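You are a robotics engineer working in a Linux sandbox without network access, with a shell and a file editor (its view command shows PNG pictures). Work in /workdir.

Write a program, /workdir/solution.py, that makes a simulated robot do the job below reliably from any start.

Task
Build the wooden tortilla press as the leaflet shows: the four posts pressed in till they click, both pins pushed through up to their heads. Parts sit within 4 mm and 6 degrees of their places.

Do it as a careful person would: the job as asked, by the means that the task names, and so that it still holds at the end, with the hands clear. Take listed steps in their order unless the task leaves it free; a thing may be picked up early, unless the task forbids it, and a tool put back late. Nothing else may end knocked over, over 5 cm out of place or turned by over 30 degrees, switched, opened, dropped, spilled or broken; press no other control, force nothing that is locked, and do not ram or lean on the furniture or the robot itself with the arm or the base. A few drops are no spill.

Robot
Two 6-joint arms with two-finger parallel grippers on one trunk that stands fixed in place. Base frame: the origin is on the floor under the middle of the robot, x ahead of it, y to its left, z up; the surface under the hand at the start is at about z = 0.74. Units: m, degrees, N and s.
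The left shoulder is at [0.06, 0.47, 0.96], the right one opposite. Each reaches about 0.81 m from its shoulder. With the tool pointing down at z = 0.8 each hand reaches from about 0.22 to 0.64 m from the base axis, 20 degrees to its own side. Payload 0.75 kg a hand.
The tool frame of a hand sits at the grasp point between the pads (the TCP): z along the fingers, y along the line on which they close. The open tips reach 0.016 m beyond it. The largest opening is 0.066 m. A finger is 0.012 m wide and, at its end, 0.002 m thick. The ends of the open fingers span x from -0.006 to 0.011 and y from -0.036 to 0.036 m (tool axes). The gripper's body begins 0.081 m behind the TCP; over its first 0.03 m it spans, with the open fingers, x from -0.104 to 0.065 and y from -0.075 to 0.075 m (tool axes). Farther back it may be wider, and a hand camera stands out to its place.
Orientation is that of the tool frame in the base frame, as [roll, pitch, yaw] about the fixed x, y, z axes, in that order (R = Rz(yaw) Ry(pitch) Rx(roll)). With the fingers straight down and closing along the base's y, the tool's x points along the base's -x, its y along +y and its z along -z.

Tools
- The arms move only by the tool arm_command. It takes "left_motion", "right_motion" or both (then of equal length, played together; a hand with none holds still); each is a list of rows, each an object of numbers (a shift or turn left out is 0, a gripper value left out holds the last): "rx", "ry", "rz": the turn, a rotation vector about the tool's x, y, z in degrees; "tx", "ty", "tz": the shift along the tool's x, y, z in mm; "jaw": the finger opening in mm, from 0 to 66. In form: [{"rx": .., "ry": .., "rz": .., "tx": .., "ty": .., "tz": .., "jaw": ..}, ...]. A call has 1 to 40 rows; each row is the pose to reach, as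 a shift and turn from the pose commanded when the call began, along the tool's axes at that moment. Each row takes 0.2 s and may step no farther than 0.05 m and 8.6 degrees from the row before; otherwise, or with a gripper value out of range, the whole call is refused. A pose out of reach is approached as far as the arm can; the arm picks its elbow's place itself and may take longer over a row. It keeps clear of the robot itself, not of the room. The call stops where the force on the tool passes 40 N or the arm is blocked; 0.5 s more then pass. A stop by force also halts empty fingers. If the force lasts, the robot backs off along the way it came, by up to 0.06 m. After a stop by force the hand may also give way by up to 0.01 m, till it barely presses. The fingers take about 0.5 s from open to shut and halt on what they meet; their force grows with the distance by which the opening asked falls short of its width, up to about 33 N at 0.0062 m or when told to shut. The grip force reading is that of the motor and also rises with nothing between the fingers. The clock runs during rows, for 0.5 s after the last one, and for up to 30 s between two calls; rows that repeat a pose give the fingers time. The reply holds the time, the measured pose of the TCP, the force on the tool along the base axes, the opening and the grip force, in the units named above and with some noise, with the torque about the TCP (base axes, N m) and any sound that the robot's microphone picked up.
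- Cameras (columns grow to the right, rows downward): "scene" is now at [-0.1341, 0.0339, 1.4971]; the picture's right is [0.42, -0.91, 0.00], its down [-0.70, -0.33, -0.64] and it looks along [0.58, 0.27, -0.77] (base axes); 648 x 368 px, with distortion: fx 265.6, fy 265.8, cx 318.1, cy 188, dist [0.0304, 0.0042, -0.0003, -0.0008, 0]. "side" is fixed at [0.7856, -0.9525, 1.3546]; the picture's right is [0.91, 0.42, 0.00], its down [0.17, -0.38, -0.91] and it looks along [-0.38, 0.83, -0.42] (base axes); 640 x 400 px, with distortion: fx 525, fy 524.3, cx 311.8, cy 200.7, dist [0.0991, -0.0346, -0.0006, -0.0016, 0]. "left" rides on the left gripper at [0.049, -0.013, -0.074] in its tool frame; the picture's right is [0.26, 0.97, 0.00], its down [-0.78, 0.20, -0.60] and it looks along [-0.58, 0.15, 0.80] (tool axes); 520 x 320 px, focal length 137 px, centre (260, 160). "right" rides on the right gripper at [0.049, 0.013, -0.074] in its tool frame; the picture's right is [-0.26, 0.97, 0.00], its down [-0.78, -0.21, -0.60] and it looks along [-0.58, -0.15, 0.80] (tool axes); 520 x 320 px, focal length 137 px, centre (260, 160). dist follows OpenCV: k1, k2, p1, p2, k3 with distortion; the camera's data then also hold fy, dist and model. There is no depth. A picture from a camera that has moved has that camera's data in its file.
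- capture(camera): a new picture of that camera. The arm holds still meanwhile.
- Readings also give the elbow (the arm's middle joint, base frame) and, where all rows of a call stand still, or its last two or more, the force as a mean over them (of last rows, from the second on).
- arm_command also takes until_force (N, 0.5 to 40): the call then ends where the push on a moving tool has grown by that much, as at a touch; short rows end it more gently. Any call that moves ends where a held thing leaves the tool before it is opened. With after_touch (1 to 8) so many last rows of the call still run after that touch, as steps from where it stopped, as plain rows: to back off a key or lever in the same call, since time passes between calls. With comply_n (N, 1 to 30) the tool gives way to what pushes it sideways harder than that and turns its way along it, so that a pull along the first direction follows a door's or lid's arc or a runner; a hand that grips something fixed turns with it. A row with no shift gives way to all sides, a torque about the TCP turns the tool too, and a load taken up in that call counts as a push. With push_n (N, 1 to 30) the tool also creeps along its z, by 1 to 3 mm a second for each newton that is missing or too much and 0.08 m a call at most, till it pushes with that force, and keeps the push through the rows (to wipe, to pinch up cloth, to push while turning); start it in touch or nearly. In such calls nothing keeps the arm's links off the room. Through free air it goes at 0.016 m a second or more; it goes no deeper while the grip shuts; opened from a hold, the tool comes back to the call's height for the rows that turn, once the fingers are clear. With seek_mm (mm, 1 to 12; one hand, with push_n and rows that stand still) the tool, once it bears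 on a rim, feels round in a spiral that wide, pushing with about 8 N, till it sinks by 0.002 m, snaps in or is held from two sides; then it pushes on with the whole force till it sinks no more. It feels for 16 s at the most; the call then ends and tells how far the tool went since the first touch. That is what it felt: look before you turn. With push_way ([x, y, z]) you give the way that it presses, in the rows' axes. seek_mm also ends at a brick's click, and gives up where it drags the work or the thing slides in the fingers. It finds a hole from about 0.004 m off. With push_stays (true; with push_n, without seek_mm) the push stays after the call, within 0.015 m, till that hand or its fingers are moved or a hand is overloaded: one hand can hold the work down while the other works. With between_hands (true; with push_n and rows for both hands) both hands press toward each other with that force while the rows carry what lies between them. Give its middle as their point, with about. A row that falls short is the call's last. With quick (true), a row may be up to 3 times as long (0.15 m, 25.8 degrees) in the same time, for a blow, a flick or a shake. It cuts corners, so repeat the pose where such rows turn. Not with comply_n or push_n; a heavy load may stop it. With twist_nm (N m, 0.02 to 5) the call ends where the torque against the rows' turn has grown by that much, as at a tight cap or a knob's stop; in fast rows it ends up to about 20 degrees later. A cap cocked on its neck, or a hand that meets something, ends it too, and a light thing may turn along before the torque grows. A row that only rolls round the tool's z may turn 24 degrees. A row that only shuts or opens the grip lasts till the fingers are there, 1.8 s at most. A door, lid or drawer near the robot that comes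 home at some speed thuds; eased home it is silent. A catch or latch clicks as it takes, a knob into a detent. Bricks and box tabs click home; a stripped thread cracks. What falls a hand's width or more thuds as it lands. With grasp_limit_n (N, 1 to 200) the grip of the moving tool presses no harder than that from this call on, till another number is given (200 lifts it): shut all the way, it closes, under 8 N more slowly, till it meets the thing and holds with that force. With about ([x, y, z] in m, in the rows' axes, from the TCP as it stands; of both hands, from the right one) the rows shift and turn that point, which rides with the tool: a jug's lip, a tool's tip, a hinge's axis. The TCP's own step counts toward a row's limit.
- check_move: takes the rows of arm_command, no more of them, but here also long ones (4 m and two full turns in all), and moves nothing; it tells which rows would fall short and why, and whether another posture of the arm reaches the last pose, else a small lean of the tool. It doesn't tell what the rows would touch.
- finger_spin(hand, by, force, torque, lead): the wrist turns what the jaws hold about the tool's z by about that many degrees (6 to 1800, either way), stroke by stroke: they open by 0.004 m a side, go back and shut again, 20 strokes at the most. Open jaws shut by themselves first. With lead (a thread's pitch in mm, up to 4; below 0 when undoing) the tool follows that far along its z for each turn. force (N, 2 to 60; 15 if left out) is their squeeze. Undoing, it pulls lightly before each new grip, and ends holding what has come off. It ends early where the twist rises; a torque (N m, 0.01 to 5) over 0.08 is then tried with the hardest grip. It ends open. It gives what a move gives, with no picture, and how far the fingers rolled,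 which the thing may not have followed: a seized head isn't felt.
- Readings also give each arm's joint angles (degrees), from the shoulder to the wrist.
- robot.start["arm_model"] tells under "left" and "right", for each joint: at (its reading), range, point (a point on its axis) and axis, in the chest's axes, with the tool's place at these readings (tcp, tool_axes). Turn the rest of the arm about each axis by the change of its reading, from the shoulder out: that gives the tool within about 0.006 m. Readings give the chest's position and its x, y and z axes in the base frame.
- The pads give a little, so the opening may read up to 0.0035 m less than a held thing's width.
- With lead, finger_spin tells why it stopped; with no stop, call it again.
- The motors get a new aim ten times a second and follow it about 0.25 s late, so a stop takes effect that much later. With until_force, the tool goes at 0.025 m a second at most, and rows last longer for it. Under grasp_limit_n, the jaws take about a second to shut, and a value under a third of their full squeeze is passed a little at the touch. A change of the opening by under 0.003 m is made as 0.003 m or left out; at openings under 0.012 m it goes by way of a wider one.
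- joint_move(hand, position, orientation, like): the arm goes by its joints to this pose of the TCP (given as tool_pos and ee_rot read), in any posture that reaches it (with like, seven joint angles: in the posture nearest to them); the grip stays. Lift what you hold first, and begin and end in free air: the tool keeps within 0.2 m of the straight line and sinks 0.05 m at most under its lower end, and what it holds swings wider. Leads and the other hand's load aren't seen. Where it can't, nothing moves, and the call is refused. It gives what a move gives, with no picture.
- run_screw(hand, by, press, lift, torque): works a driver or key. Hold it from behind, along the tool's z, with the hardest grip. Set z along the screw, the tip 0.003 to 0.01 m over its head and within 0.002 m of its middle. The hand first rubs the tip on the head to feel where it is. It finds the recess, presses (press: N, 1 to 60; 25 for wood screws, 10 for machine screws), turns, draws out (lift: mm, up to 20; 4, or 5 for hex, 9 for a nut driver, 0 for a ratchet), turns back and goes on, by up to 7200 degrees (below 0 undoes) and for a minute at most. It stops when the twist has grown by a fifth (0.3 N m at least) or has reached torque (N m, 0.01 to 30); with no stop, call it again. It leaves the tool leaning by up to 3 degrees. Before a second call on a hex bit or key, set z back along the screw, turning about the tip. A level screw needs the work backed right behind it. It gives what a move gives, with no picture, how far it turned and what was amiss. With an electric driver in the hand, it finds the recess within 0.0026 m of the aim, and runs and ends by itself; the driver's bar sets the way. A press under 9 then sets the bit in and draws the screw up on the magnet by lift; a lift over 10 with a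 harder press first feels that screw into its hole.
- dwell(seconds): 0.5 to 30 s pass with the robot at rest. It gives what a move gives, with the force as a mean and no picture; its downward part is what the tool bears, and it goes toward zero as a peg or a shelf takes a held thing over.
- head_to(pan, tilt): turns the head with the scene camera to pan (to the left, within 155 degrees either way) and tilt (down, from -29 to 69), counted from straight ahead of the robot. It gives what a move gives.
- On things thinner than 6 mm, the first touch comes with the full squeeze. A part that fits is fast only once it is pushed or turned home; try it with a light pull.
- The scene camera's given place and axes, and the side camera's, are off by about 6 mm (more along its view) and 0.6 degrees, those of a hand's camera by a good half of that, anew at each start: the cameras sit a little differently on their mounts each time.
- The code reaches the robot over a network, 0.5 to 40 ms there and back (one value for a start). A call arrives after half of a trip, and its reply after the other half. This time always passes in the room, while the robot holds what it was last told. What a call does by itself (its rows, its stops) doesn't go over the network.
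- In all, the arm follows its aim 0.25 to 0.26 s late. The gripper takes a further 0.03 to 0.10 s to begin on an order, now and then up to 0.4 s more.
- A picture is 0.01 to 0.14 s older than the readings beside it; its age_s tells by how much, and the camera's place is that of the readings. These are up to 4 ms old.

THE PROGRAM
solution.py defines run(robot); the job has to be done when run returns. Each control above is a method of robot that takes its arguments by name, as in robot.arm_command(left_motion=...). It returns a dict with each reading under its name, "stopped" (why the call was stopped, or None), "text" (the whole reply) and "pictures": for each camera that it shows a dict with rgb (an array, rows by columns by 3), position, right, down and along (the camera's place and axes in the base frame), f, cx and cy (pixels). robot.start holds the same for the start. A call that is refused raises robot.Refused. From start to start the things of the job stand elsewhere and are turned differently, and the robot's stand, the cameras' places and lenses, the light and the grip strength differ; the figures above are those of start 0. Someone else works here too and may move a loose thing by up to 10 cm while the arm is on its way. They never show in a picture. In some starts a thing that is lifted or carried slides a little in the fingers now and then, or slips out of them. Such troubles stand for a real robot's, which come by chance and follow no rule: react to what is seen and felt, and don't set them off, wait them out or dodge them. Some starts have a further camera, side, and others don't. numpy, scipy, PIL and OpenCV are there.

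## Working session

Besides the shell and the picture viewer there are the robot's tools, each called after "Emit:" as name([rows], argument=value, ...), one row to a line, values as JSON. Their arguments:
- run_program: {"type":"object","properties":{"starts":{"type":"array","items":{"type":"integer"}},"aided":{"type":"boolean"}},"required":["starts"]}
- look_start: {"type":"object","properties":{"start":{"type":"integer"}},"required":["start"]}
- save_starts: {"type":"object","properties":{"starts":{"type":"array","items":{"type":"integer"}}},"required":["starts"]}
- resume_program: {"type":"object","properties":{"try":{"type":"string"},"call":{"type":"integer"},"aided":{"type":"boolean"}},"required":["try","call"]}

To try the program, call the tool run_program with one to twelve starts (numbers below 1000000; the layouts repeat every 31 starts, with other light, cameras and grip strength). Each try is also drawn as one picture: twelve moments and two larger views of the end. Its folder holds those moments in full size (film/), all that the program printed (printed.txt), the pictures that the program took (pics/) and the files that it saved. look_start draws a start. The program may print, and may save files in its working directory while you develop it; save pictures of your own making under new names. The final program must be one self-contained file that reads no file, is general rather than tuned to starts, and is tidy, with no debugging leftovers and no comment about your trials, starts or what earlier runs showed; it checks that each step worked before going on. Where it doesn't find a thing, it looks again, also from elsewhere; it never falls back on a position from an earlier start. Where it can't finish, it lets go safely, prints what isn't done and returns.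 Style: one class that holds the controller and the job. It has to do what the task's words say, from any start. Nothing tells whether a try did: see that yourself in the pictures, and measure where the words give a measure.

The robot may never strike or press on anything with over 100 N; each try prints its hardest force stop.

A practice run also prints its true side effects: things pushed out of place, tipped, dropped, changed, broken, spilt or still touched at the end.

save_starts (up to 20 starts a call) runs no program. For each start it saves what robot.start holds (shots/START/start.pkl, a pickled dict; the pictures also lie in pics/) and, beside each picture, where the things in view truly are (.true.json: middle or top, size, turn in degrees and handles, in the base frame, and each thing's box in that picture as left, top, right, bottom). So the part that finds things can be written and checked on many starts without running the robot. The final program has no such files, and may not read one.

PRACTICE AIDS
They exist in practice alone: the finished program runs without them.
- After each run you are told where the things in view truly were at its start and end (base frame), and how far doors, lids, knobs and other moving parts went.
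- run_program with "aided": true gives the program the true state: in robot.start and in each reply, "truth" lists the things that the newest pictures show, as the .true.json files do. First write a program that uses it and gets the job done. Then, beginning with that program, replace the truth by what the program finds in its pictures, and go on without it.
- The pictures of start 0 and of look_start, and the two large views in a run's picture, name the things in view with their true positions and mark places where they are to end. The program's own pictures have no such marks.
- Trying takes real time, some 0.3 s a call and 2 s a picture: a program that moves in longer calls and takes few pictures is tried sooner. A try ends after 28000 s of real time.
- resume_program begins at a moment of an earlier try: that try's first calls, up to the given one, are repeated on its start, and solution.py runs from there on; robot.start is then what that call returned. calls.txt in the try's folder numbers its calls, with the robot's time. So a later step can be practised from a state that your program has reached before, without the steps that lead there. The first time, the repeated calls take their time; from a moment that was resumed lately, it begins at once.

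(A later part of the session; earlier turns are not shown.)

```bash
cd /workdir && cat src/e_find.py && cat tmp/a.py
```

```text
    # ------------------------------------------------------------ finding

    def level(self, thing):
        """A function that gives the height of what the thing would lie on at some places."""
        holders = [each for each in self.known() if each is not thing and each.kind in thing.shape.holders]

        def height(places):
            result = np.full(len(places), TABLE)
            for holder in holders:
                own, half = placed(self.pose(holder), holder.shape.blocks)[0]
                above = (np.abs((places[:, :2] - own[:2, 3]) @ own[:2, :2]) < half[:2]).all(1)
                result[above] = np.maximum(result[above], own[2, 3] + half[2] + 0.01 * (holder.kind == "rest"))
            return result

        return height

    def laid(self, thing, pose):
        """The pose nearest to this one in which the thing lies on what is under it."""
        shape = thing.shape
        lies, middle = shape.lies, apply(pose, shape.model.middle[None])
        if thing.kind == "pin":
            rest = self.first("rest")
            lies = lies[:1] if distances(middle, placed(self.pose(rest), rest.shape.blocks))[0] < 0.02 else lies[1:]
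        lies = (lies[:, None] @ shape.symmetries).reshape(-1, 4, 4)
        lie = lies[(lies[:, 2, :3] @ pose[2, :3]).argmax()]
        turned = pose @ inverse(lie)
        yaw = np.degrees(np.arctan2(turned[1, 0] - turned[0, 1], turned[0, 0] + turned[1, 1]))
        return shift(np.r_[middle[0, :2], self.level(thing)(middle)]) @ turn(Z, yaw) @ lie

    def judge(self, view, maps, thing, pose, leaning=False):
        """Fits the thing to the picture from this pose on, and rates the outcome by its colours and its edges."""
        shape = thing.shape
        self.put(thing, None, pose, np.zeros((6, 6)))
        doubt = self.freedom(thing, 3, 5, (3, 9) if leaning else shape.wobble)
        doubt[:3, :3] += np.diag((0.05 * np.ptp(shape.model.corners, axis=0) * (np.abs(pose[2, :3]) < 0.1)) ** 2)
        result = fit(view.picture, view.camera, self.scene(thing), 0,
                     doubt + self.doubt(thing, view.picture["camera"]) / 4 + spread(1.2, 0.3), 6)
        if not result:
            return Record(score=0)
        pose = pose @ from_twist(result.twist)
        gap = distances(apply(pose, shape.skin), self.furniture(*self.family(thing))).min()
        sunk = TABLE - apply(pose, shape.model.corners)[:, 2].min()
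        unlikely = gap < -0.012 or (leaning and (gap > 3 * MM or sunk > 2.5 * MM))
        colour = 0 if unlikely else max(exact_score(view, shape.model, maps, pose), 0)
        return Record(pose=pose if leaning else self.laid(thing, pose), doubt=doubt, fit=result, share=result.share,
                      score=colour * (result.share + 0.05) ** 1.5)

    def detect(self, picture, thing, near=None):
        """Seeks the thing anew in a picture, near a point or anywhere. Gives how well it was met, 0 if not at all."""
        shape, before, close = thing.shape, self.pose(thing), among(picture["camera"].parent, self.arms.values())
        view = read_view(picture, self.pose(picture["camera"]), self.scene(None, *self.family(thing)), self.table)
        maps = evidence(view, shape.model)

        def allowed(places, margin):
            inside = within(self.table, places, margin + 0.03)
            return inside if near is None else inside & (norm(places[:, :2] - near[:2], axis=1) < 0.14 + margin)

        def best_of(poses, *more, leaning=False):
            options = [self.judge(view, maps, thing, pose, leaning) for pose in poses] + list(more)
            return max(options, key=lambda option: option.score, default=Record(score=0))

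        best = best_of(suggest(view, shape, maps, self.level(thing), allowed, 8)
                       + [self.laid(thing, before)] * thing.found)
        if best.score:
            middle, core = shift(apply(best.pose, np.array([shape.model.middle, shape.model.solids[0].corners.mean(0)])))
            best = best_of([pivot @ turn(Z, angle) @ inverse(pivot) @ best.pose for pivot, angle in
                            ((middle, 180), (core, 0), (core, 90), (core, 180), (core, 270))], best)
            if close and shape.holders and best.share < 0.75:
                poses = leanings(view, shape, maps, middle[:3, 3], self.furniture(thing))
                leaning = best_of([best.pose] + poses, leaning=True)
                best = leaning if leaning.score > best.score and leaning.share > best.share + 0.12 else best
        if best.score < (100 if close else 15) or best.share < (GOOD_SHARE if close else 0.35):
            self.put(thing, None, before, self.freedom(thing))
            return 0
        self.put(thing, None, best.pose, best.doubt)
        thing.found, thing.missed = True, 0
        if close or best.share > SURE_SHARE:
            self.loosen(thing, self.freedom(thing, 40, 20, (0, 0)))
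            self.take_in(picture, thing, best.fit)
        return best.share

    def vagueness(self, arm, tool, thing):
        """How vague a picture from this pose of the tool would leave the place of the thing's lead."""
        camera = self.cameras[arm.side]
        edges = outline(self.lenses[arm.side], tool @ camera.pose, self.scene(thing, arm), 0)
        doubt = np.linalg.inv(edges.jacobian.T @ edges.jacobian + np.linalg.inv(self.freedom(thing)))
        lever = adjoint(shift(-thing.shape.lead))[:3]
        return np.log(np.trace(lever @ doubt @ lever.T) + (0.4 * MM) ** 2)

    def inspect(self, arm, point, distance, thing=None, roll=None, gap=0.018):
        """Brings the hand's camera to where it sees the point well, and the thing if one is given, and takes a
        picture. Gives None where the arm can't get there."""
        tilt, lean, spin = np.array(np.meshgrid((0, 20, 35, 50, 65), np.arange(0, 360, 30), np.arange(0, 360, 20),
                                                indexing="ij")).reshape(3, -1)
        tools = (shift(point) @ turn(Z, lean) @ turn(Y, tilt) @ turn(Z, spin - lean) @ turn(X, 180)
                 @ shift(0, 0, -distance))
        cost, bends = self.reach(arm, tools[:, None])
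        joints = np.nan_to_num(postures(arm.side, tools)[np.arange(len(tools)), bends])
        cost += ((tilt - 15) / 40) ** 2 + np.abs(joints - arm.joints).max(1) / 150
        if roll is not None:
            cost += ((joints[:, 5] - roll) / 40) ** 2
        if thing:
            cost += 6 * hidden(apply(inverse(tools) @ self.pose(thing), thing.shape.skin)).mean(1)
        for earlier in self.viewpoints:
            cost += 2 * (norm(tools[:, :3] - earlier[:3], axis=(1, 2)) < 0.7)
        index = cost.reshape(-1, 18).argmin(1) + 18 * np.arange(len(cost) // 18)
        options = []
        for i in index[np.argsort(cost[index])][:np.isfinite(cost[index]).sum()]:
            goal = joints[i] - arm.basis @ arm.errors
            if len(options) < (20 if thing else 1) and self.path_room(arm, [goal, goal], WIDEST)[0].min() > gap:
                options.append((cost[i] + (self.vagueness(arm, tools[i], thing) if thing else 0), i))
        if not options:
            return None
        i = min(options)[1]
        self.travel(arm, tools[i], bends[i], None if arm.held else WIDEST)
        return self.photograph(arm.side)

    def spot(self, arm, part, *more):
        """Looks at the part in the other hand from where it shows best. Gives whether the arm could get there."""
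        picture = self.inspect(arm, self.middle(part), 0.11, part, gap=0.035)
        if picture:
            self.study(picture, (part, *more))
        return bool(picture)

    def close_up(self, point, distance, thing=None):
        """A picture of the point by the hand that is nearer to it, or else by the other."""
        for arm in sorted(self.arms.values(), key=lambda arm: norm(point - SHOULDERS[arm.side]) + 0.2 * bool(arm.held)):
            if norm(point[:2] - self.pose(self.other(arm))[:2, 3]) < 0.35:
                self.stand_by(self.other(arm))
            for farther in (0, 0.08):
                picture = self.inspect(arm, point, distance + farther, thing)
                if picture:
                    return picture
        return None

    def overview(self):
        for arm in self.arms.values():
            self.park(arm)
        return self.photograph("scene")

    def confirm(self, thing):
        """Finds the thing anew in a close picture of where it seems to be."""
        for _ in range(3):
            near = self.middle(thing)
            picture = self.close_up(near, 0.05 + thing.shape.model.radius, thing)
            if not picture:
                break
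            self.study(picture)
            share = self.detect(picture, thing, near)
            if not share:
                break
            if share > SURE_SHARE - 0.05 * len(self.viewpoints) and norm(self.middle(thing) - near) < 0.04:
                thing.sure = True
                break
            self.viewpoints.append(self.pose(picture["camera"].parent))
        self.viewpoints.clear()
        return thing.sure

    def search_pictures(self, thing):
        """Pictures in which a missing part may show: of where it is likely, from the head, then of all the table."""
        likely = [self.middle(each) for each in self.known() if each is thing or (thing.kind, each.kind) == ("pin", "rest")]
        yield from (self.close_up(np.r_[point[:2], TABLE], 0.16) for point in likely[::-1])
        yield self.overview()
        spots = np.array([(x, y, TABLE) for x in np.linspace(self.table[0, 0] + 0.08, 0.7, 4)
                          for y in np.linspace(*self.table[:, 1] + (0.12, -0.15), 6)])
        start = likely[-1] if likely else np.zeros(3)
        yield from (self.close_up(spot, 0.17) for spot in spots[np.argsort(norm(spots - start, axis=1))])

    def locate(self, part):
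        """Makes sure where a part is, looking ever farther afield."""
        part.sure = False
        if part.found and self.confirm(part):
            return
        for picture in filter(None, self.search_pictures(part)):
            self.study(picture)
            if self.detect(picture, part) and self.confirm(part):
                return
        part.found = False
        raise Setback(f"the {part.kind} is nowhere to be seen")

    def take_stock(self):
        """Finds from the head all that is missing or has moved. Only large things are seen well enough from there."""
        picture = self.overview()
        self.study(picture)
        self.table = find_table(picture, self.pose(picture["camera"]))
        for thing in self.things:
            if thing.parent is None and (not thing.sure or thing.missed > 1) and thing.kind != "pin":
                thing.sure = self.detect(picture, thing) > SURE_SHARE and thing.kind in LARGE

    def survey(self):
        """Makes sure of every loose part that is in doubt."""
        for thing in self.things:
            if thing.kind not in FIXTURES and thing.parent is None and (not thing.sure or thing.missed > 1):
                self.locate(thing)

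    def calibrate(self, arm):
        """Learns the arm's errors from how the large things look from several postures."""
        marks = sorted((thing for thing in self.things if thing.sure and thing.kind in LARGE and thing.kind != "leaflet"),
                       key=lambda thing: norm(self.middle(thing) - SHOULDERS[arm.side]))[:3]
        for thing, roll in zip(marks * 3, (0, 60, -60)):
            picture = self.inspect(arm, self.middle(thing), 0.18, roll=roll, gap=0.035)
            if picture:
                self.study(picture)
        self.park(arm)
        arm.calibrated = True

from dev.view import *
import time
run='020_start58';ims=[];labs=[]
J=PressBuilder.judge
def judge(s,view,maps,thing,pose,leaning=False):
    r=J(s,view,maps,thing,pose,leaning)
    if leaning and os.environ.get('V'):
        p=r.pose if hasattr(r,'pose') else pose
        print('     lean tilt %.0f -> %.0f score %.0f share %.2f sunk %.1f gap %.1f'%(angle_between(pose[:3,2],Z),angle_between(p[:3,2],Z),r.score,getattr(r,'share',0),(TABLE-apply(p,thing.shape.model.corners)[:,2].min())*1e3,distances(apply(p,thing.shape.skin),s.furniture(thing)).min()*1e3))
    return r
PressBuilder.judge=judge
for n in (240,242,244,246,248,258,260,265,267,269,271):
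    b,p,_=at(run,n);b.study(p)
    t=[t for t in b.things if t.kind=='short post' and t.parent is None][0]
    t0=time.time();r=b.detect(p,t,b.middle(t))
    print(n,'%.2f'%r,b.middle(t)*1e3,'tilt %.0f'%angle_between(b.pose(t)[:3,2],Z),'%.0fmm %.0fd'%truth_error(b,t,truth_at(run,n)),'%.1fs'%(time.time()-t0))
    ims.append(overlay(b,p,[t],3,(140,110)));labs.append(str(n))
mont(ims,3,labels=labs)
```

```bash
cd /workdir && cat src/a_geom.py src/b_shapes.py src/bb_steps.py
```

```text
"""Builds the wooden tortilla press with two arms.

One Kalman filter holds the poses of all things and the errors of the arms and cameras. It is fed by fitting the
edges of solid models to the pictures. Grasps, handovers and paths are searched for on that estimate.
Lengths are in metres and angles in degrees, except in the shapes, which are drawn in millimetres.
"""
from functools import lru_cache
from types import SimpleNamespace as Record

import cv2
import numpy as np
from scipy.linalg import block_diag
from scipy.ndimage import gaussian_filter
from scipy.spatial import ConvexHull
from scipy.spatial.transform import Rotation

MM = 0.001
TABLE = 0.74
X, Y, Z = np.eye(3)
norm = np.linalg.norm


# ---------------------------------------------------------------- poses

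def shift(*offset):
    """The pose(s) that only shift, given as x, y, z or as an array of vectors."""
    offset = np.asarray(offset if len(offset) == 3 else offset[0], float)
    pose = np.tile(np.eye(4), offset.shape[:-1] + (1, 1))
    pose[..., :3, 3] = offset
    return pose


def turn(axis, degrees):
    """The pose(s) that only turn about a unit axis."""
    angle = np.radians(degrees)[..., None, None]
    cross = np.zeros((4, 4))
    cross[:3, :3] = np.cross(np.eye(3), axis)
    return np.eye(4) + np.sin(angle) * cross + (1 - np.cos(angle)) * (cross @ cross)


def frame(y_axis, z_axis, origin=(0, 0, 0)):
    pose = shift(origin)
    pose[:3, :3] = np.c_[np.cross(y_axis, z_axis), y_axis, z_axis]
    return pose


def inverse(pose):
    result = pose.copy()
    result[..., :3, :3] = np.swapaxes(pose[..., :3, :3], -1, -2)
    result[..., :3, 3:] = -result[..., :3, :3] @ pose[..., :3, 3:]
    return result


def apply(pose, points):
    return points @ np.swapaxes(pose[..., :3, :3], -1, -2) + pose[..., None, :3, 3]


def from_twist(twist):
    """A pose from a shift and a rotation vector in radians."""
    pose = shift(twist[:3])
    pose[:3, :3] = cv2.Rodrigues(np.array(twist[3:], float))[0]
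    return pose


def to_twist(pose):
    return np.r_[pose[:3, 3], Rotation.from_matrix(pose[:3, :3]).as_rotvec()]


def adjoint(pose):
    rotation = pose[:3, :3]
    return np.block([[rotation, np.cross(np.eye(3), pose[:3, 3]) @ rotation], [np.zeros((3, 3)), rotation]])


def spread(millimetres, degrees):
    """The covariance of a twist with these standard deviations."""
    return np.diag(np.r_[np.ones(3) * millimetres * MM, np.ones(3) * np.radians(degrees)] ** 2)


def unit(vector):
    return vector / (norm(vector, axis=-1, keepdims=True) + 1e-12)


def angle_between(a, b):
    return np.degrees(np.arccos(np.clip((a * b).sum(-1), -1, 1)))


# ---------------------------------------------------------------- the arms

SHOULDERS = {"left": np.array([0.06, 0.47, 0.96]), "right": np.array([0.06, -0.47, 0.96])}
UPPER_ARM, ELBOW_SET, FOREARM, HAND = 0.30585, 11.227, 0.3, 0.1998
JOINT_AXES = (Z, Y, Y, Z, Y, Z)
LINKS = (shift(0, 0, 0), shift(0, 0, 0), shift(UPPER_ARM * turn(Y, ELBOW_SET)[:3, 2]), shift(0, 0, 0),
         shift(0, 0, FOREARM), shift(0, 0, 0))
STIFFNESS = np.radians([43, 265, 227, 10, 37, 10.4])
JOINT_RANGE = np.array([[-175, -104, 2, -175, -105, -175], [175, 70, 178, 175, 126, 175.0]])


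def chain(side, joints):
    """The frames of the six joints and of the tool."""
    frames, pose = [], shift(SHOULDERS[side])
    for i, (link, axis) in enumerate(zip(LINKS, JOINT_AXES)):
        pose = pose @ link @ turn(axis, joints[..., i])
        frames.append(pose)
    return frames + [pose @ shift(0, 0, HAND)]


def joint_torques(frames, point, force):
    """The torque about each joint of a force at a point of the hand."""
    return np.array([joint[:3, :3] @ axis @ np.cross(point - joint[:3, 3], force)
                     for joint, axis in zip(frames, JOINT_AXES)])


def telling(side, joints):
    """A matrix that keeps the part of a change of the joints which shows at the tool."""
    frames = chain(side, joints)
    axes = np.array([joint[:3, :3] @ axis for joint, axis in zip(frames, JOINT_AXES)])
    moves = np.c_[np.radians(np.cross(axes, frames[6][:3, 3] - np.array(frames)[:6, :3, 3])) / MM, 3 * axes]
    return np.linalg.solve(moves @ moves.T + 1.5 * np.eye(6), moves @ moves.T)


def gravity_torques(frames, payload):
    """The torque of the arm's weight and of a payload about each joint."""
    places = [frames[2][:3, 3], frames[4][:3, 3], (frames[4][:3, 3] + frames[6][:3, 3]) / 2, frames[6][:3, 3]]
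    weights = 9.81 * np.array([1.0, 0.7, 0.7, payload])
    return np.array([frames[i][:3, :3] @ JOINT_AXES[i] @ np.cross(weights @ (places - frames[i][:3, 3]) if i < 2 else
                                                                  weights[1:] @ (places[1:] - frames[i][:3, 3]), -Z)
                     for i in range(6)])


def hand_camera_mount(side):
    way = 1 if side == "left" else -1
    pose = shift(0.0487, -0.0128 * way, -0.0742)
    pose[:3, :3] = Rotation.from_matrix([[0.2561 * way, -0.7752, -0.5774], [0.9666, 0.2049 * way, 0.1538 * way],
                                         [-0.0009 * way, -0.5975, 0.8018]]).as_matrix()
    return pose


def postures(side, tool):
    """The joint angles that reach the tool pose(s), for both ways to bend the wrist; NaN out of reach."""
    wrist = tool[..., :3, 3] - HAND * tool[..., :3, 2] - SHOULDERS[side]
    waist = np.degrees(np.arctan2(wrist[..., 1], wrist[..., 0]))
    cosine = ((wrist ** 2).sum(-1) - UPPER_ARM ** 2 - FOREARM ** 2) / (2 * UPPER_ARM * FOREARM)
    bend = np.arccos(np.where(np.abs(cosine) < 1, cosine, np.nan))
    lean = (np.arctan2(norm(wrist[..., :2], axis=-1), wrist[..., 2])
            - np.arctan2(FOREARM * np.sin(bend), UPPER_ARM + FOREARM * cosine))
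    shoulder, elbow = np.degrees(lean) - ELBOW_SET, np.degrees(bend) + ELBOW_SET
    rest = turn(Y, -shoulder - elbow) @ turn(Z, -waist) @ tool
    pitch = np.degrees(np.arccos(np.clip(rest[..., 2, 2], -1, 1)))
    return np.stack([np.stack([waist, shoulder, elbow,
                               np.degrees(np.arctan2(way * rest[..., 1, 2], way * rest[..., 0, 2])), way * pitch,
                               np.degrees(np.arctan2(way * rest[..., 2, 1], -way * rest[..., 2, 0]))], -1)
                     for way in (1, -1)], -2)


def strain(joints):
    """How awkward a posture is: grows near the joints' stops and near straight joints, infinite beyond."""
    room = np.minimum(joints - JOINT_RANGE[0], JOINT_RANGE[1] - joints)
    room = np.concatenate([(room - [3, 1.5, 3, 5, 4, 5]) / [10, 5, 10, 20, 12, 15],
                           (joints[..., 2:3] - ELBOW_SET - 13) / 22, (np.abs(joints[..., 4:5]) - 10) / 20], -1)
    cost = (2 * np.clip(1 - room, 0, 1) ** 2).sum(-1) + (joints[..., 3] / 110) ** 2 + 0.3 * (joints[..., 4] < 0)
    return np.where((room > 0).all(-1), cost, np.inf)


# ---------------------------------------------------------------- shapes

COLOURS = dict(table=(205, 165, 115), brown=(180, 108, 70), green=(70, 170, 70), red=(235, 65, 65),
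               yellow=(250, 215, 60), pine=(245, 215, 155), beech=(225, 188, 122), hole=(45, 25, 18),
               pine_hole=(110, 75, 40), green_hole=(18, 45, 16), red_hole=(70, 14, 12),
               black=(45, 42, 45), steel=(240, 235, 228), robot=(35, 33, 35),
               green_dot=(90, 200, 90), red_dot=(240, 90, 90), paper=(235, 235, 235))


def box(x0, x1, y0, y1, z0, z1):
    return [(x, y, z) for x in (x0, x1) for y in (y0, y1) for z in (z0, z1)]


def arc(u, v, radius, start=0, end=360, pieces=16):
    angles = np.radians(np.linspace(start, end, pieces + 1))
    return list(zip(u + radius * np.cos(angles), v + radius * np.sin(angles)))


def along_y(profile, *ys):
    return [(x, y, z) for x, z in profile for y in ys]


def make_solid(corners, colour):
    """A convex solid with its planes and with samples of its edges: place, way, both normals, length."""
    corners = np.unique(np.round(np.array(corners, float) * MM, 7), axis=0)
    hull = ConvexHull(corners)
    planes = hull.equations[np.unique(np.round(hull.equations, 4), axis=0, return_index=True)[1]]
    samples = []
    for i, face in enumerate(hull.simplices):
        for k, j in enumerate(hull.neighbors[i]):
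            normals = hull.equations[[i, j], :3]
            a, b = corners[np.delete(face, k)]
            length = norm(b - a)
            if j > i and normals[0] @ normals[1] < 0.9995 and length > 1.2 * MM:
                count = int(np.clip(round(length / (1.5 * MM)), 1, 100))
                samples += [np.r_[a + (b - a) * (n + 0.5) / count, (b - a) / length, normals.ravel(), length / count]
                            for n in range(count)]
    return Record(corners=corners, planes=planes, colour=COLOURS[colour], edges=np.array(samples),
                  faces=corners[hull.simplices], normals=hull.equations[:, :3])


def make_model(*parts, creases=True):
    """What a camera sees of a thing: a set of coloured convex solids, with or without the edges within a colour."""
    solids = [make_solid(*part) for part in parts]
    most = max(len(solid.planes) for solid in solids)
    corners = np.vstack([solid.corners for solid in solids])
    middle = (corners.min(0) + corners.max(0)) / 2
    return Record(planes=np.array([solid.planes[np.arange(most) % len(solid.planes)] for solid in solids]),
                  colours=np.array([solid.colour for solid in solids], float),
                  edges=np.vstack([solid.edges for solid in solids]),
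                  owner=np.concatenate([[i] * len(solid.edges) for i, solid in enumerate(solids)]),
                  corners=corners, middle=middle, radius=norm(corners - middle, axis=1).max(), creases=creases,
                  solids=solids)


def surface(model, count=400):
    """Points spread over the outside of a model, with their normals, their solids and the area of each."""
    faces, normals = (np.vstack([getattr(solid, name) for solid in model.solids]) for name in ("faces", "normals"))
    owners = np.concatenate([[i] * len(solid.faces) for i, solid in enumerate(model.solids)])
    areas = np.cumsum(norm(np.cross(faces[:, 1] - faces[:, 0], faces[:, 2] - faces[:, 0]), axis=1) / 2)
    index = np.searchsorted(areas, (np.arange(count) + 0.5) / count * areas[-1])
    points = np.einsum("nk,nkc->nc", np.random.default_rng(0).dirichlet(np.ones(3), count), faces[index])
    beyond = model.planes[..., :3] @ (points + 1e-5 * normals[index]).T + model.planes[..., 3:]
    outside = (beyond.max(1) > 0).all(0)
    return Record(points=points[outside], normals=normals[index][outside], solids=owners[index][outside],
                  area=areas[-1] / count)


def make_blocks(*bounds):
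    """What a thing takes up: boxes, each as its pose and half sizes."""
    return [(shift(np.reshape(b, (3, 2)).mean(1) * MM), np.diff(np.reshape(b, (3, 2))).ravel() * MM / 2)
            for b in bounds]


def skin(blocks, step):
    """Points on the faces of boxes."""
    points = []
    for pose, half in blocks:
        grid = np.stack(np.meshgrid(*[np.linspace(-1, 1, int(np.ceil(2 * h / step)) + 1) for h in half]), -1)
        grid = grid.reshape(-1, 3)
        points.append(apply(pose, grid[np.abs(grid).max(1) == 1] * half))
    return np.vstack(points)


def placed(pose, blocks):
    return [(pose @ own, half) for own, half in blocks]


def distances(points, blocks, limit=0.03):
    """Each point's distance from the nearest box, negative inside, and at most the limit."""
    flat = points.reshape(-1, 3).astype(np.float32)
    result = np.full(len(flat), limit, np.float32)
    if len(flat):
        columns = np.ascontiguousarray(flat.T)
        low, high = columns.min(1), columns.max(1)
        for pose, half in blocks:
            middle, extent = pose[:3, 3], np.abs(pose[:3, :3]) @ half + limit
            if (middle + extent > low).all() and (middle - extent < high).all():
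                near = np.flatnonzero(np.logical_and.reduce(
                    [np.abs(columns[i] - np.float32(middle[i])) < extent[i] for i in range(3)]))
                beyond = np.abs(pose[:3, :3].T @ (columns[:, near] - middle[:, None])) - half[:, None]
                gap = norm(np.maximum(beyond, 0), axis=0) + np.minimum(beyond.max(0), 0)
                result[near] = np.minimum(result[near], gap)
    return result.reshape(points.shape[:-1])


PAD = np.array([(x, 0, z) for z in range(-7, 16, 2) for x in range(-5, 14, 2)
                if -1 - 0.18 * (16 - z) <= x <= 9 + 0.22 * (16 - z)]) * MM
TIP, WIDEST = np.array([4, 0, 16]) * MM, 66 * MM


def make_grips(axis, width, face, points, angles=range(0, 360, 15)):
    """Tool poses that close along the axis at these points of a face, each with its width and its weakness."""
    low, high = (np.reshape(face, (3, 2)) * MM).T
    grips = []
    for point in np.array(points) * MM:
        for angle in angles:
            approach = turn(axis, angle)[:3, :3] @ (-Y if axis[2] else -Z)
            for depth in (4 * MM, 10 * MM):
                for way in (1, -1):
                    pose = frame(way * axis, approach, point + depth * approach) @ shift(-TIP)
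                    pad = apply(pose, PAD)
                    area = ((pad >= low) & (pad <= high)).all(1).sum() * 4
                    if area >= 48:
                        grips.append((pose, width * MM, 90 / area))
    return grips


def make_shape(parts, bounds, grips=(), symmetry=(Z, 1), lead=(0, 0, 0), centre=(0, 0, 0), mass=0.0,
               blur=(0.25, 0.2), lies=((X, 0),), wobble=(0.3, 0.2), hole=None):
    """A kind of thing. Its lead is the point that has to find its place; its centre is that of its mass; its blur is
    how far off it may seem to be; it lies turned in one of the given ways, to within its wobble."""
    blocks = make_blocks(*bounds)
    shape = Record(model=make_model(*parts), blocks=blocks, mass=mass, blur=spread(*blur), wobble=wobble, hole=hole,
                   symmetries=turn(symmetry[0], np.arange(symmetry[1]) * 360 / symmetry[1]),
                   lead=np.array(lead) * MM, centre=np.array(centre) * MM)
    shape.holders = ("base", "board", "plate", "rest") if 0 < mass < 0.2 else ()
    shape.surface, shape.skin = surface(shape.model), skin(blocks, 14 * MM if grips else 40 * MM)
    shape.lies = np.array([turn(*way) @ shift(-shape.model.middle) for way in lies])
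    shape.lies[:, 2, 3] -= apply(shape.lies, shape.model.corners)[..., 2].min(1)
    if grips:
        poses, widths, weakness = map(np.array, zip(*grips))
        leverage = norm(apply(poses, PAD).mean(1) - shape.centre, axis=1) * mass * 250
        shape.grips = (shape.symmetries[:, None] @ poses).reshape(-1, 4, 4)
        shape.widths, shape.weakness = (np.tile(a, symmetry[1]) for a in (widths, weakness + leverage))
    return shape


def make_post(hole, tenon, colour, holds):
    points = [(0, 0, z) for z in holds]
    return make_shape(
        [(along_y(arc(0, hole, 14.7, 0, 180, 8) + [(-14.7, 0), (14.7, 0)], -7.15, 7.15), colour),
         (box(-tenon, tenon, -4.2, 4.2, -16, 0.5), "pine"),
         (along_y(arc(0, hole, 4, pieces=12), -7.18, 7.18), colour + "_hole")],
        [(-15, 15, -7.3, 7.3, 0, hole + 8), (-10, 10, -7.3, 7.3, hole, hole + 15), (-tenon, tenon, -4.2, 4.2, -16, 0)],
        make_grips(X, 30, (-1, 1, -6.5, 6.5, 0, hole + 2), points)
        + make_grips(Y, 14.6, (-14, 14, -1, 1, 0, hole + 12), points + [(0, 0, hole + 2)]),
        (Z, 2), lead=(0, 0, -16), centre=(0, 0, hole / 2 + 3), mass=0.0004 * hole, lies=((X, 90), (Y, 90), (X, 0)),
        wobble=(0.4, 0.7), hole=hole * MM)


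HINGE, POST_Y, POST_HALF = 101.7, 23.5, 7.3
LOW_HOLE, HIGH_HOLE, RIB_TOP = 31, 80, 46
SHAPES = {
    "base": make_shape(
        [(box(-130, 130, -85, 85, -22, 0), "brown")]
        + [(box(x - half, x + half, y - 4.6, y + 4.6, -1, 0.03), "hole")
           for x, half in ((-HINGE, 7.25), (HINGE, 10.6)) for y in (-POST_Y, POST_Y)]
        + [([(u, v, z) for u, v in arc(x, y, 9) for z in (-1, 0.03)], colour)
           for x, colour in ((-HINGE, "green_dot"), (HINGE, "red_dot")) for y in (-60, 60)],
        [(-130, 130, -85, 85, -22, 0)]),
    "plate": make_shape(
        [(box(-85, 85, -85, 85, 0, 15.5), "brown"),
         (along_y(arc(-HINGE, LOW_HOLE, 14.7, 90, 270, 8) + [(78, 15), (78, 45.7)], -15, 15), "brown"),
         (box(-15.2, 15.2, -5.1, 5.1, 45, 45.73), "hole"),
         (along_y(arc(-HINGE, LOW_HOLE, 4.3, pieces=12), -15.03, 15.03), "hole")],
        [(-85, 85, -85, 85, 0, 16), (-117, 78, -15, 15, 16, RIB_TOP)],
        make_grips(Y, 30, (-100, 76, -1, 1, 16, RIB_TOP), [(x, 0, 31) for x in (-15, -6, 3)], range(-45, 46, 15)),
        lead=(-HINGE, 0, LOW_HOLE), centre=(-6, 0, 15), mass=0.4),
    "short post": make_post(LOW_HOLE, 7.1, "green", (7, 16, 24)),
    "tall post": make_post(HIGH_HOLE, 10.6, "red", (9, 25, 42, 58, 72)),
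    "block": make_shape(
        [(box(-29.75, 29.75, -14.75, 14.75, 0.25, 21.75), "yellow"),
         (box(-14.5, 14.5, -4.5, 4.5, -12, 0.5), "pine")],
        [(-30, 30, -15, 15, 0, 22), (-14.5, 14.5, -4.5, 4.5, -12, 0)],
        make_grips(Y, 30, (-29, 29, -1, 1, 1, 21), [(x, 0, 12) for x in (-20, -10, 0, 10, 20)])
        + make_grips(Z, 22, (-29, 29, -14, 14, 10, 12), [(x, 0, 11) for x in (-25, 25)])
        + make_grips(X, 60, (-1, 1, -14, 14, 1, 21), [(0, 0, 12)]),
        (Z, 2), lead=(0, 0, -12), centre=(0, 0, 10), mass=0.03,
        lies=((X, 0), (X, 90), (X, 180), (X, 49), (X, 20), (Y, 20), (Y, 38), (Y, 90)), wobble=(1, 2)),
    "lever": make_shape(
        [(along_y(arc(0, 0, 12, -90, 90, 8) + [(-161, 12), (-161, -12)], -15, 15), "beech"),
         ([(x, u, v) for x, r in ((-160, 8.6), (-215, 11.8), (-226, 11), (-232, 7), (-234, 3))
           for u, v in arc(0, 0, r)], "beech"),
         (along_y(arc(0, 0, 4.3, pieces=12), -15.03, 15.03), "pine_hole")],
        [(-161, 12, -15, 15, -12, 12), (-234, -161, -12, 12, -12, 12)],
        make_grips(Y, 30, (-160, 5, -1, 1, -11, 11), [(-x, 0, 0) for x in range(30, 151, 20)], range(-60, 61, 15))
        + make_grips(Z, 24, (-160, 5, -14, 14, -1, 1), [(-x, 0, 0) for x in (50, 100, 150)], range(-45, 46, 15)),
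        (X, 2), centre=(-98, 0, 0), mass=0.1, lies=((X, 0), (X, 90))),
    "pin": make_shape(
        [(along_y(arc(0, 0, 9.2), -15.7, 0), "black"),
         (along_y(arc(0, 0, 3.9), -1, 70) + along_y(arc(0, 0, 1.8), 77, 78), "steel")],
        [(-8.5, 8.5, -16, 0, -8.5, 8.5), (-3.7, 3.7, 0, 78, -3.7, 3.7)],
        make_grips(X, 18.5, (-1, 1, -16, 0, -4, 4), [(0, -8, 0), (0, -11, 0)], range(-60, 61, 15))
        + make_grips(X, 7.8, (-1, 1, 0, 69, -3, 3), [(0, y, 0) for y in (14, 27, 36, 45, 58)], range(-45, 46, 15)),
        (Y, 24), lead=(0, 78, 0), centre=(0, 27, 0), mass=0.035, blur=(0.6, 1.0), lies=((X, 0), (X, -4)),
        wobble=(1, 1)),
    "board": make_shape(
        [(box(-110, 110, -60, 60, -20, 0), "pine")]
        + [(box(x - half, x + half, y - 5.3, y + 5.3, -1, 0.03), "pine_hole")
           for x, y, half in ((-75, -30, 7.6), (0, -30, 7.6), (70, -30, 15.7), (-40, 35, 11.1), (40, 35, 11.1))],
        [(-110, 110, -60, 60, -20, 0)]),
    "rest": make_shape(
        [(box(-70, 70, -35, 35, 0, 5), "beech")] + [(box(-60, 60, y - 4.8, y + 4.8, 4, 18), "beech") for y in (-20, 25)],
        [(-70, 70, -35, 35, 0, 5)] + [(-60, 60, y - 4.8, y + 4.8, 0, 25) for y in (-20, 25)]),
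    "leaflet": make_shape(
        [([(x, y, z) for x in (-210, 210) for y, z in ((-96, 0), (-94, 0), (50, 265), (52, 264))], "paper")],
        [(-210, 210, -96 + 0.54 * z, 96, 0, z + 30) for z in range(0, 265, 30)], blur=(3, 1), wobble=(2, 1)),
}

PLATFORM = (-250, 170, -650, 650, 783, 833)
PLATFORM_MODEL, PLATFORM_BLOCKS = make_model((box(*PLATFORM), "robot")), make_blocks(PLATFORM)

# A finger's sections as z, least x, greatest x and thickness; the gripper's body; both in the tool's frame.
FINGER = ((15.85, -1.05, 8.9, 0.15), (-15, -6.6, 15.8, 11.7))
FINGER_ROOM = ((16, -2, 10, 2), (0, -6, 12.5, 8), (-15, -12, 16, 14), (-30, -20, 21, 21), (-50, -28, 32, 24),
               (-78, -21, 25, 22))
BODY = ((-33, 25, -75, 75, -105, -77), (25, 62, -20, 20, -92, -72), (-104, -30, -24, 24, -130, -90),
        (-35, 35, -35, 35, -230, -105))


def finger_corners(sections, way):
    return [(x, way * y, z) for z, x0, x1, thick in sections for x in (x0, x1) for y in (0, thick)]


def finger_skin():
    heights = np.r_[16:-8:-3, -8:-79:-7]
    sections = [np.interp(-heights, *(np.array(FINGER_ROOM)[:, [0, i]] * [-1, 1]).T) for i in (1, 2, 3)]
    return np.array([(x, y, z) for z, x0, x1, thick in zip(heights, *sections)
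                     for x in np.linspace(x0, x1, 4) for y in (0, thick)]) * MM


FINGERTIP_MODELS = [make_model((finger_corners(FINGER, way), "robot"), creases=False) for way in (1, -1)]
KNUCKLE_MODELS = [make_model((finger_corners(((-14, -7.5, 16, 12), (-34, -13, 26, 22), (-44, -17, 32, 24),
                                              (-54, -21, 32, 24), (-78, -21, 25, 24)), way), "robot"))
                  for way in (1, -1)]
BODY_MODEL = make_model(*[(box(*bounds), "robot") for bounds in BODY])
LIMB_BOUNDS = (-30, 30, -35, 35, -30, 330)
LIMB_MODEL, LIMB_BLOCKS = make_model((box(*LIMB_BOUNDS), "robot")), make_blocks(LIMB_BOUNDS)
BODY_BLOCKS = make_blocks(*BODY)
FINGER_BLOCKS = [make_blocks(*[(lower[1], lower[2], *sorted((0, way * lower[3])), lower[0], upper[0])
                               for upper, lower in zip(FINGER_ROOM, FINGER_ROOM[1:])]) for way in (1, -1)]
FINGER_SKIN, BODY_SKIN = finger_skin(), skin(BODY_BLOCKS, 30 * MM)
SKIN_MARGIN = np.clip(-0.08 * np.r_[FINGER_SKIN[:, 2], FINGER_SKIN[:, 2], BODY_SKIN[:, 2]] - 0.002, 0, 0.01)


def gripper_skin(opening):
    """Points on the gripper for the given opening(s)."""
    finger = FINGER_SKIN + np.multiply.outer(opening, Y / 2)[..., None, :]
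    return np.concatenate([finger, finger * [1, -1, 1], np.broadcast_to(BODY_SKIN, finger.shape[:-2] + BODY_SKIN.shape)], -2)


def hidden(points):
    """How far points, given in the tool's frame, are beyond the view of its camera or behind the fingers."""
    bearing = np.degrees(np.arctan2(points[..., 0] - 0.0487, points[..., 2] + 0.0742))
    return np.clip((bearing - 5) / 12, 0, 1) + np.clip((-27 - bearing) / 8, 0, 1)


def make_nudges():
    """Tool poses, in a pin's frame, in which the shut fingers touch the end of its head."""
    roll, lean, spin = np.mgrid[0:360:15, -45:46:15, 0:360:30].reshape(3, -1)
    tools = turn(Y, roll) @ shift(0, 0, 1 * MM) @ turn(X, 180 + lean) @ turn(Z, spin) @ shift(-TIP)
    outlines = [[(x, way * thick, z) for x in np.linspace(x0, x1, 5) for way in (1, -1)] for z, x0, x1, thick in FINGER]
    points = apply(tools, np.linspace(*outlines, 32).reshape(-1, 3) * MM)
    foremost = np.where(norm(points[..., ::2], axis=2) < 9 * MM, points[..., 1], -1).max(1)
    return shift(np.outer(-15.7 * MM - foremost, Y)) @ tools


def gripper_blocks(opening):
    return (BODY_BLOCKS + placed(shift(0, opening / 2, 0), FINGER_BLOCKS[0])
            + placed(shift(0, -opening / 2, 0), FINGER_BLOCKS[1]))


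def make_field(blocks, bounds, cell):
    """A quick way to the distance of points from boxes."""
    low, high = np.reshape(bounds, (3, 2)).T * MM
    axes = [np.arange(a, b, cell) for a, b in zip(low, high)]
    table = distances(np.stack(np.meshgrid(*axes, indexing="ij"), -1), blocks, 0.012)
    return lambda *point: table[tuple(((point[i] - np.float32(low[i] - cell / 2)) / np.float32(cell)).astype(np.int32)
                                      .clip(0, len(axes[i]) - 1) for i in range(3))]


SWEPT_FINGER = make_field(FINGER_BLOCKS[0] + placed(shift(0, 0.004, 0), FINGER_BLOCKS[0])
                          + placed(shift(0, 0.008, 0), FINGER_BLOCKS[0]), (-44, 48, -14, 48, -94, 31), MM)
NUDGES = make_nudges()
SOLID_BODY = make_field(BODY_BLOCKS, (-120, 80, 0, 92, -250, -55), 3 * MM)


def handovers(shape, grip, width):
    """What it costs to hand the part over from this grip to each of the shape's grips."""
    relative = (inverse(grip) @ shape.grips).astype(np.float32)
    apart = np.degrees(np.arccos(relative[:, 2, 2].clip(-1, 1)))
    gap = np.where(apart > 55, shape.leeway, 0)
    finger = FINGER_SKIN + 0.008 * Y * (FINGER_SKIN[:, 1:2] > 0)
    for taken in np.unique(shape.widths):
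        points = np.vstack([(finger + Y * taken / 2) * [1, way, 1] for way in (1, -1)] + [BODY_SKIN])
        for thin in (23, 1):
            rows = np.flatnonzero((shape.widths == taken) & (gap > 2.5 * MM))
            some = np.c_[points, np.ones(len(points))][::thin].T.astype(np.float32)
            x, y, z = (relative[rows, i] @ some for i in range(3))
            room = np.minimum(SWEPT_FINGER(x, np.abs(y) - np.float32(width / 2), z), SOLID_BODY(x, np.abs(y), z) - 0.003)
            gap[rows] = np.minimum(gap[rows], room.min(1))
    cost = 2 + ((apart - 105) / 50) ** 2 + 4 * np.maximum(1 - gap / 0.009, 0) ** 2
    return np.where(gap > 2.5 * MM, cost, np.inf).astype(np.float32)


def handover_table(shape):
    """The handovers from each grip, without its like ones. A heavy part is not handed over."""
    if not hasattr(shape, "table"):
        own = len(shape.grips) // len(shape.symmetries)
        points = apply(shape.grips[:own], gripper_skin(np.minimum(shape.widths[:own] + 0.016, WIDEST)))
        leeway = 2 * (distances(points, shape.blocks) - SKIN_MARGIN).min(1) * (shape.mass < 0.2)
        shape.leeway = np.tile(leeway, len(shape.symmetries))
        shape.table = np.array([handovers(shape, *grip) for grip in zip(shape.grips[:own], shape.widths)])
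    return shape.table


def make_step(name, kind, place, way, hover, rim, tilt, sight, host="base", short=0, probe=1.3, tolerance=2.0,
              joins=None):
    """A part's place on its host and the way it goes in; from how far off it starts and where its lead meets the
    rim; how well a tilted hand does for it and how much it matters to see its lead; by how much it is first left
    short of its place; how far aside it is tried, and how far aside it may end; what it joins to the posts."""
    place = shift(np.array(place) * MM)
    return Record(name=name, kind=kind, host=host, place=place, entered=shift(-way * short * MM) @ place, way=way,
                  hover=hover * MM, rim=rim * MM, tilt=tilt, sight=sight, short=short * MM, probe=probe * MM,
                  tolerance=tolerance * MM, joins=joins, slot=kind not in ("plate", "lever"))


def pin_step(joins, x, z):
    return make_step(f"pin of the {joins}", "pin", (x, -POST_Y - POST_HALF, z), Y, 45, 26, 45, 0, short=52, probe=2.8,
                     joins=joins)


STEPS = (
    [make_step(f"{colour} post {n + 1}", kind, (x, y, 0), -Z, 45, 16, 25, 1.5)
     for colour, kind, x in (("green", "short post", -HINGE), ("red", "tall post", HINGE))
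     for n, y in enumerate((-POST_Y, POST_Y))]
    + [make_step("top plate", "plate", (0, 0, 0), -Z, 110, 30, 40, 0, tolerance=2.5),
       pin_step("plate", -HINGE, LOW_HOLE),
       make_step("pressure block", "block", (0, 0, RIB_TOP), -Z, 45, 12, 35, 1, host="plate", tolerance=3),
       make_step("lever", "lever", (HINGE, 0, HIGH_HOLE), -Z, 55, 27, 40, 0),
       pin_step("lever", HINGE, HIGH_HOLE)])
UNDER_LUG = 58 * MM  # a pin that has farther than this to go has not got into the plate's lug or the lever
```

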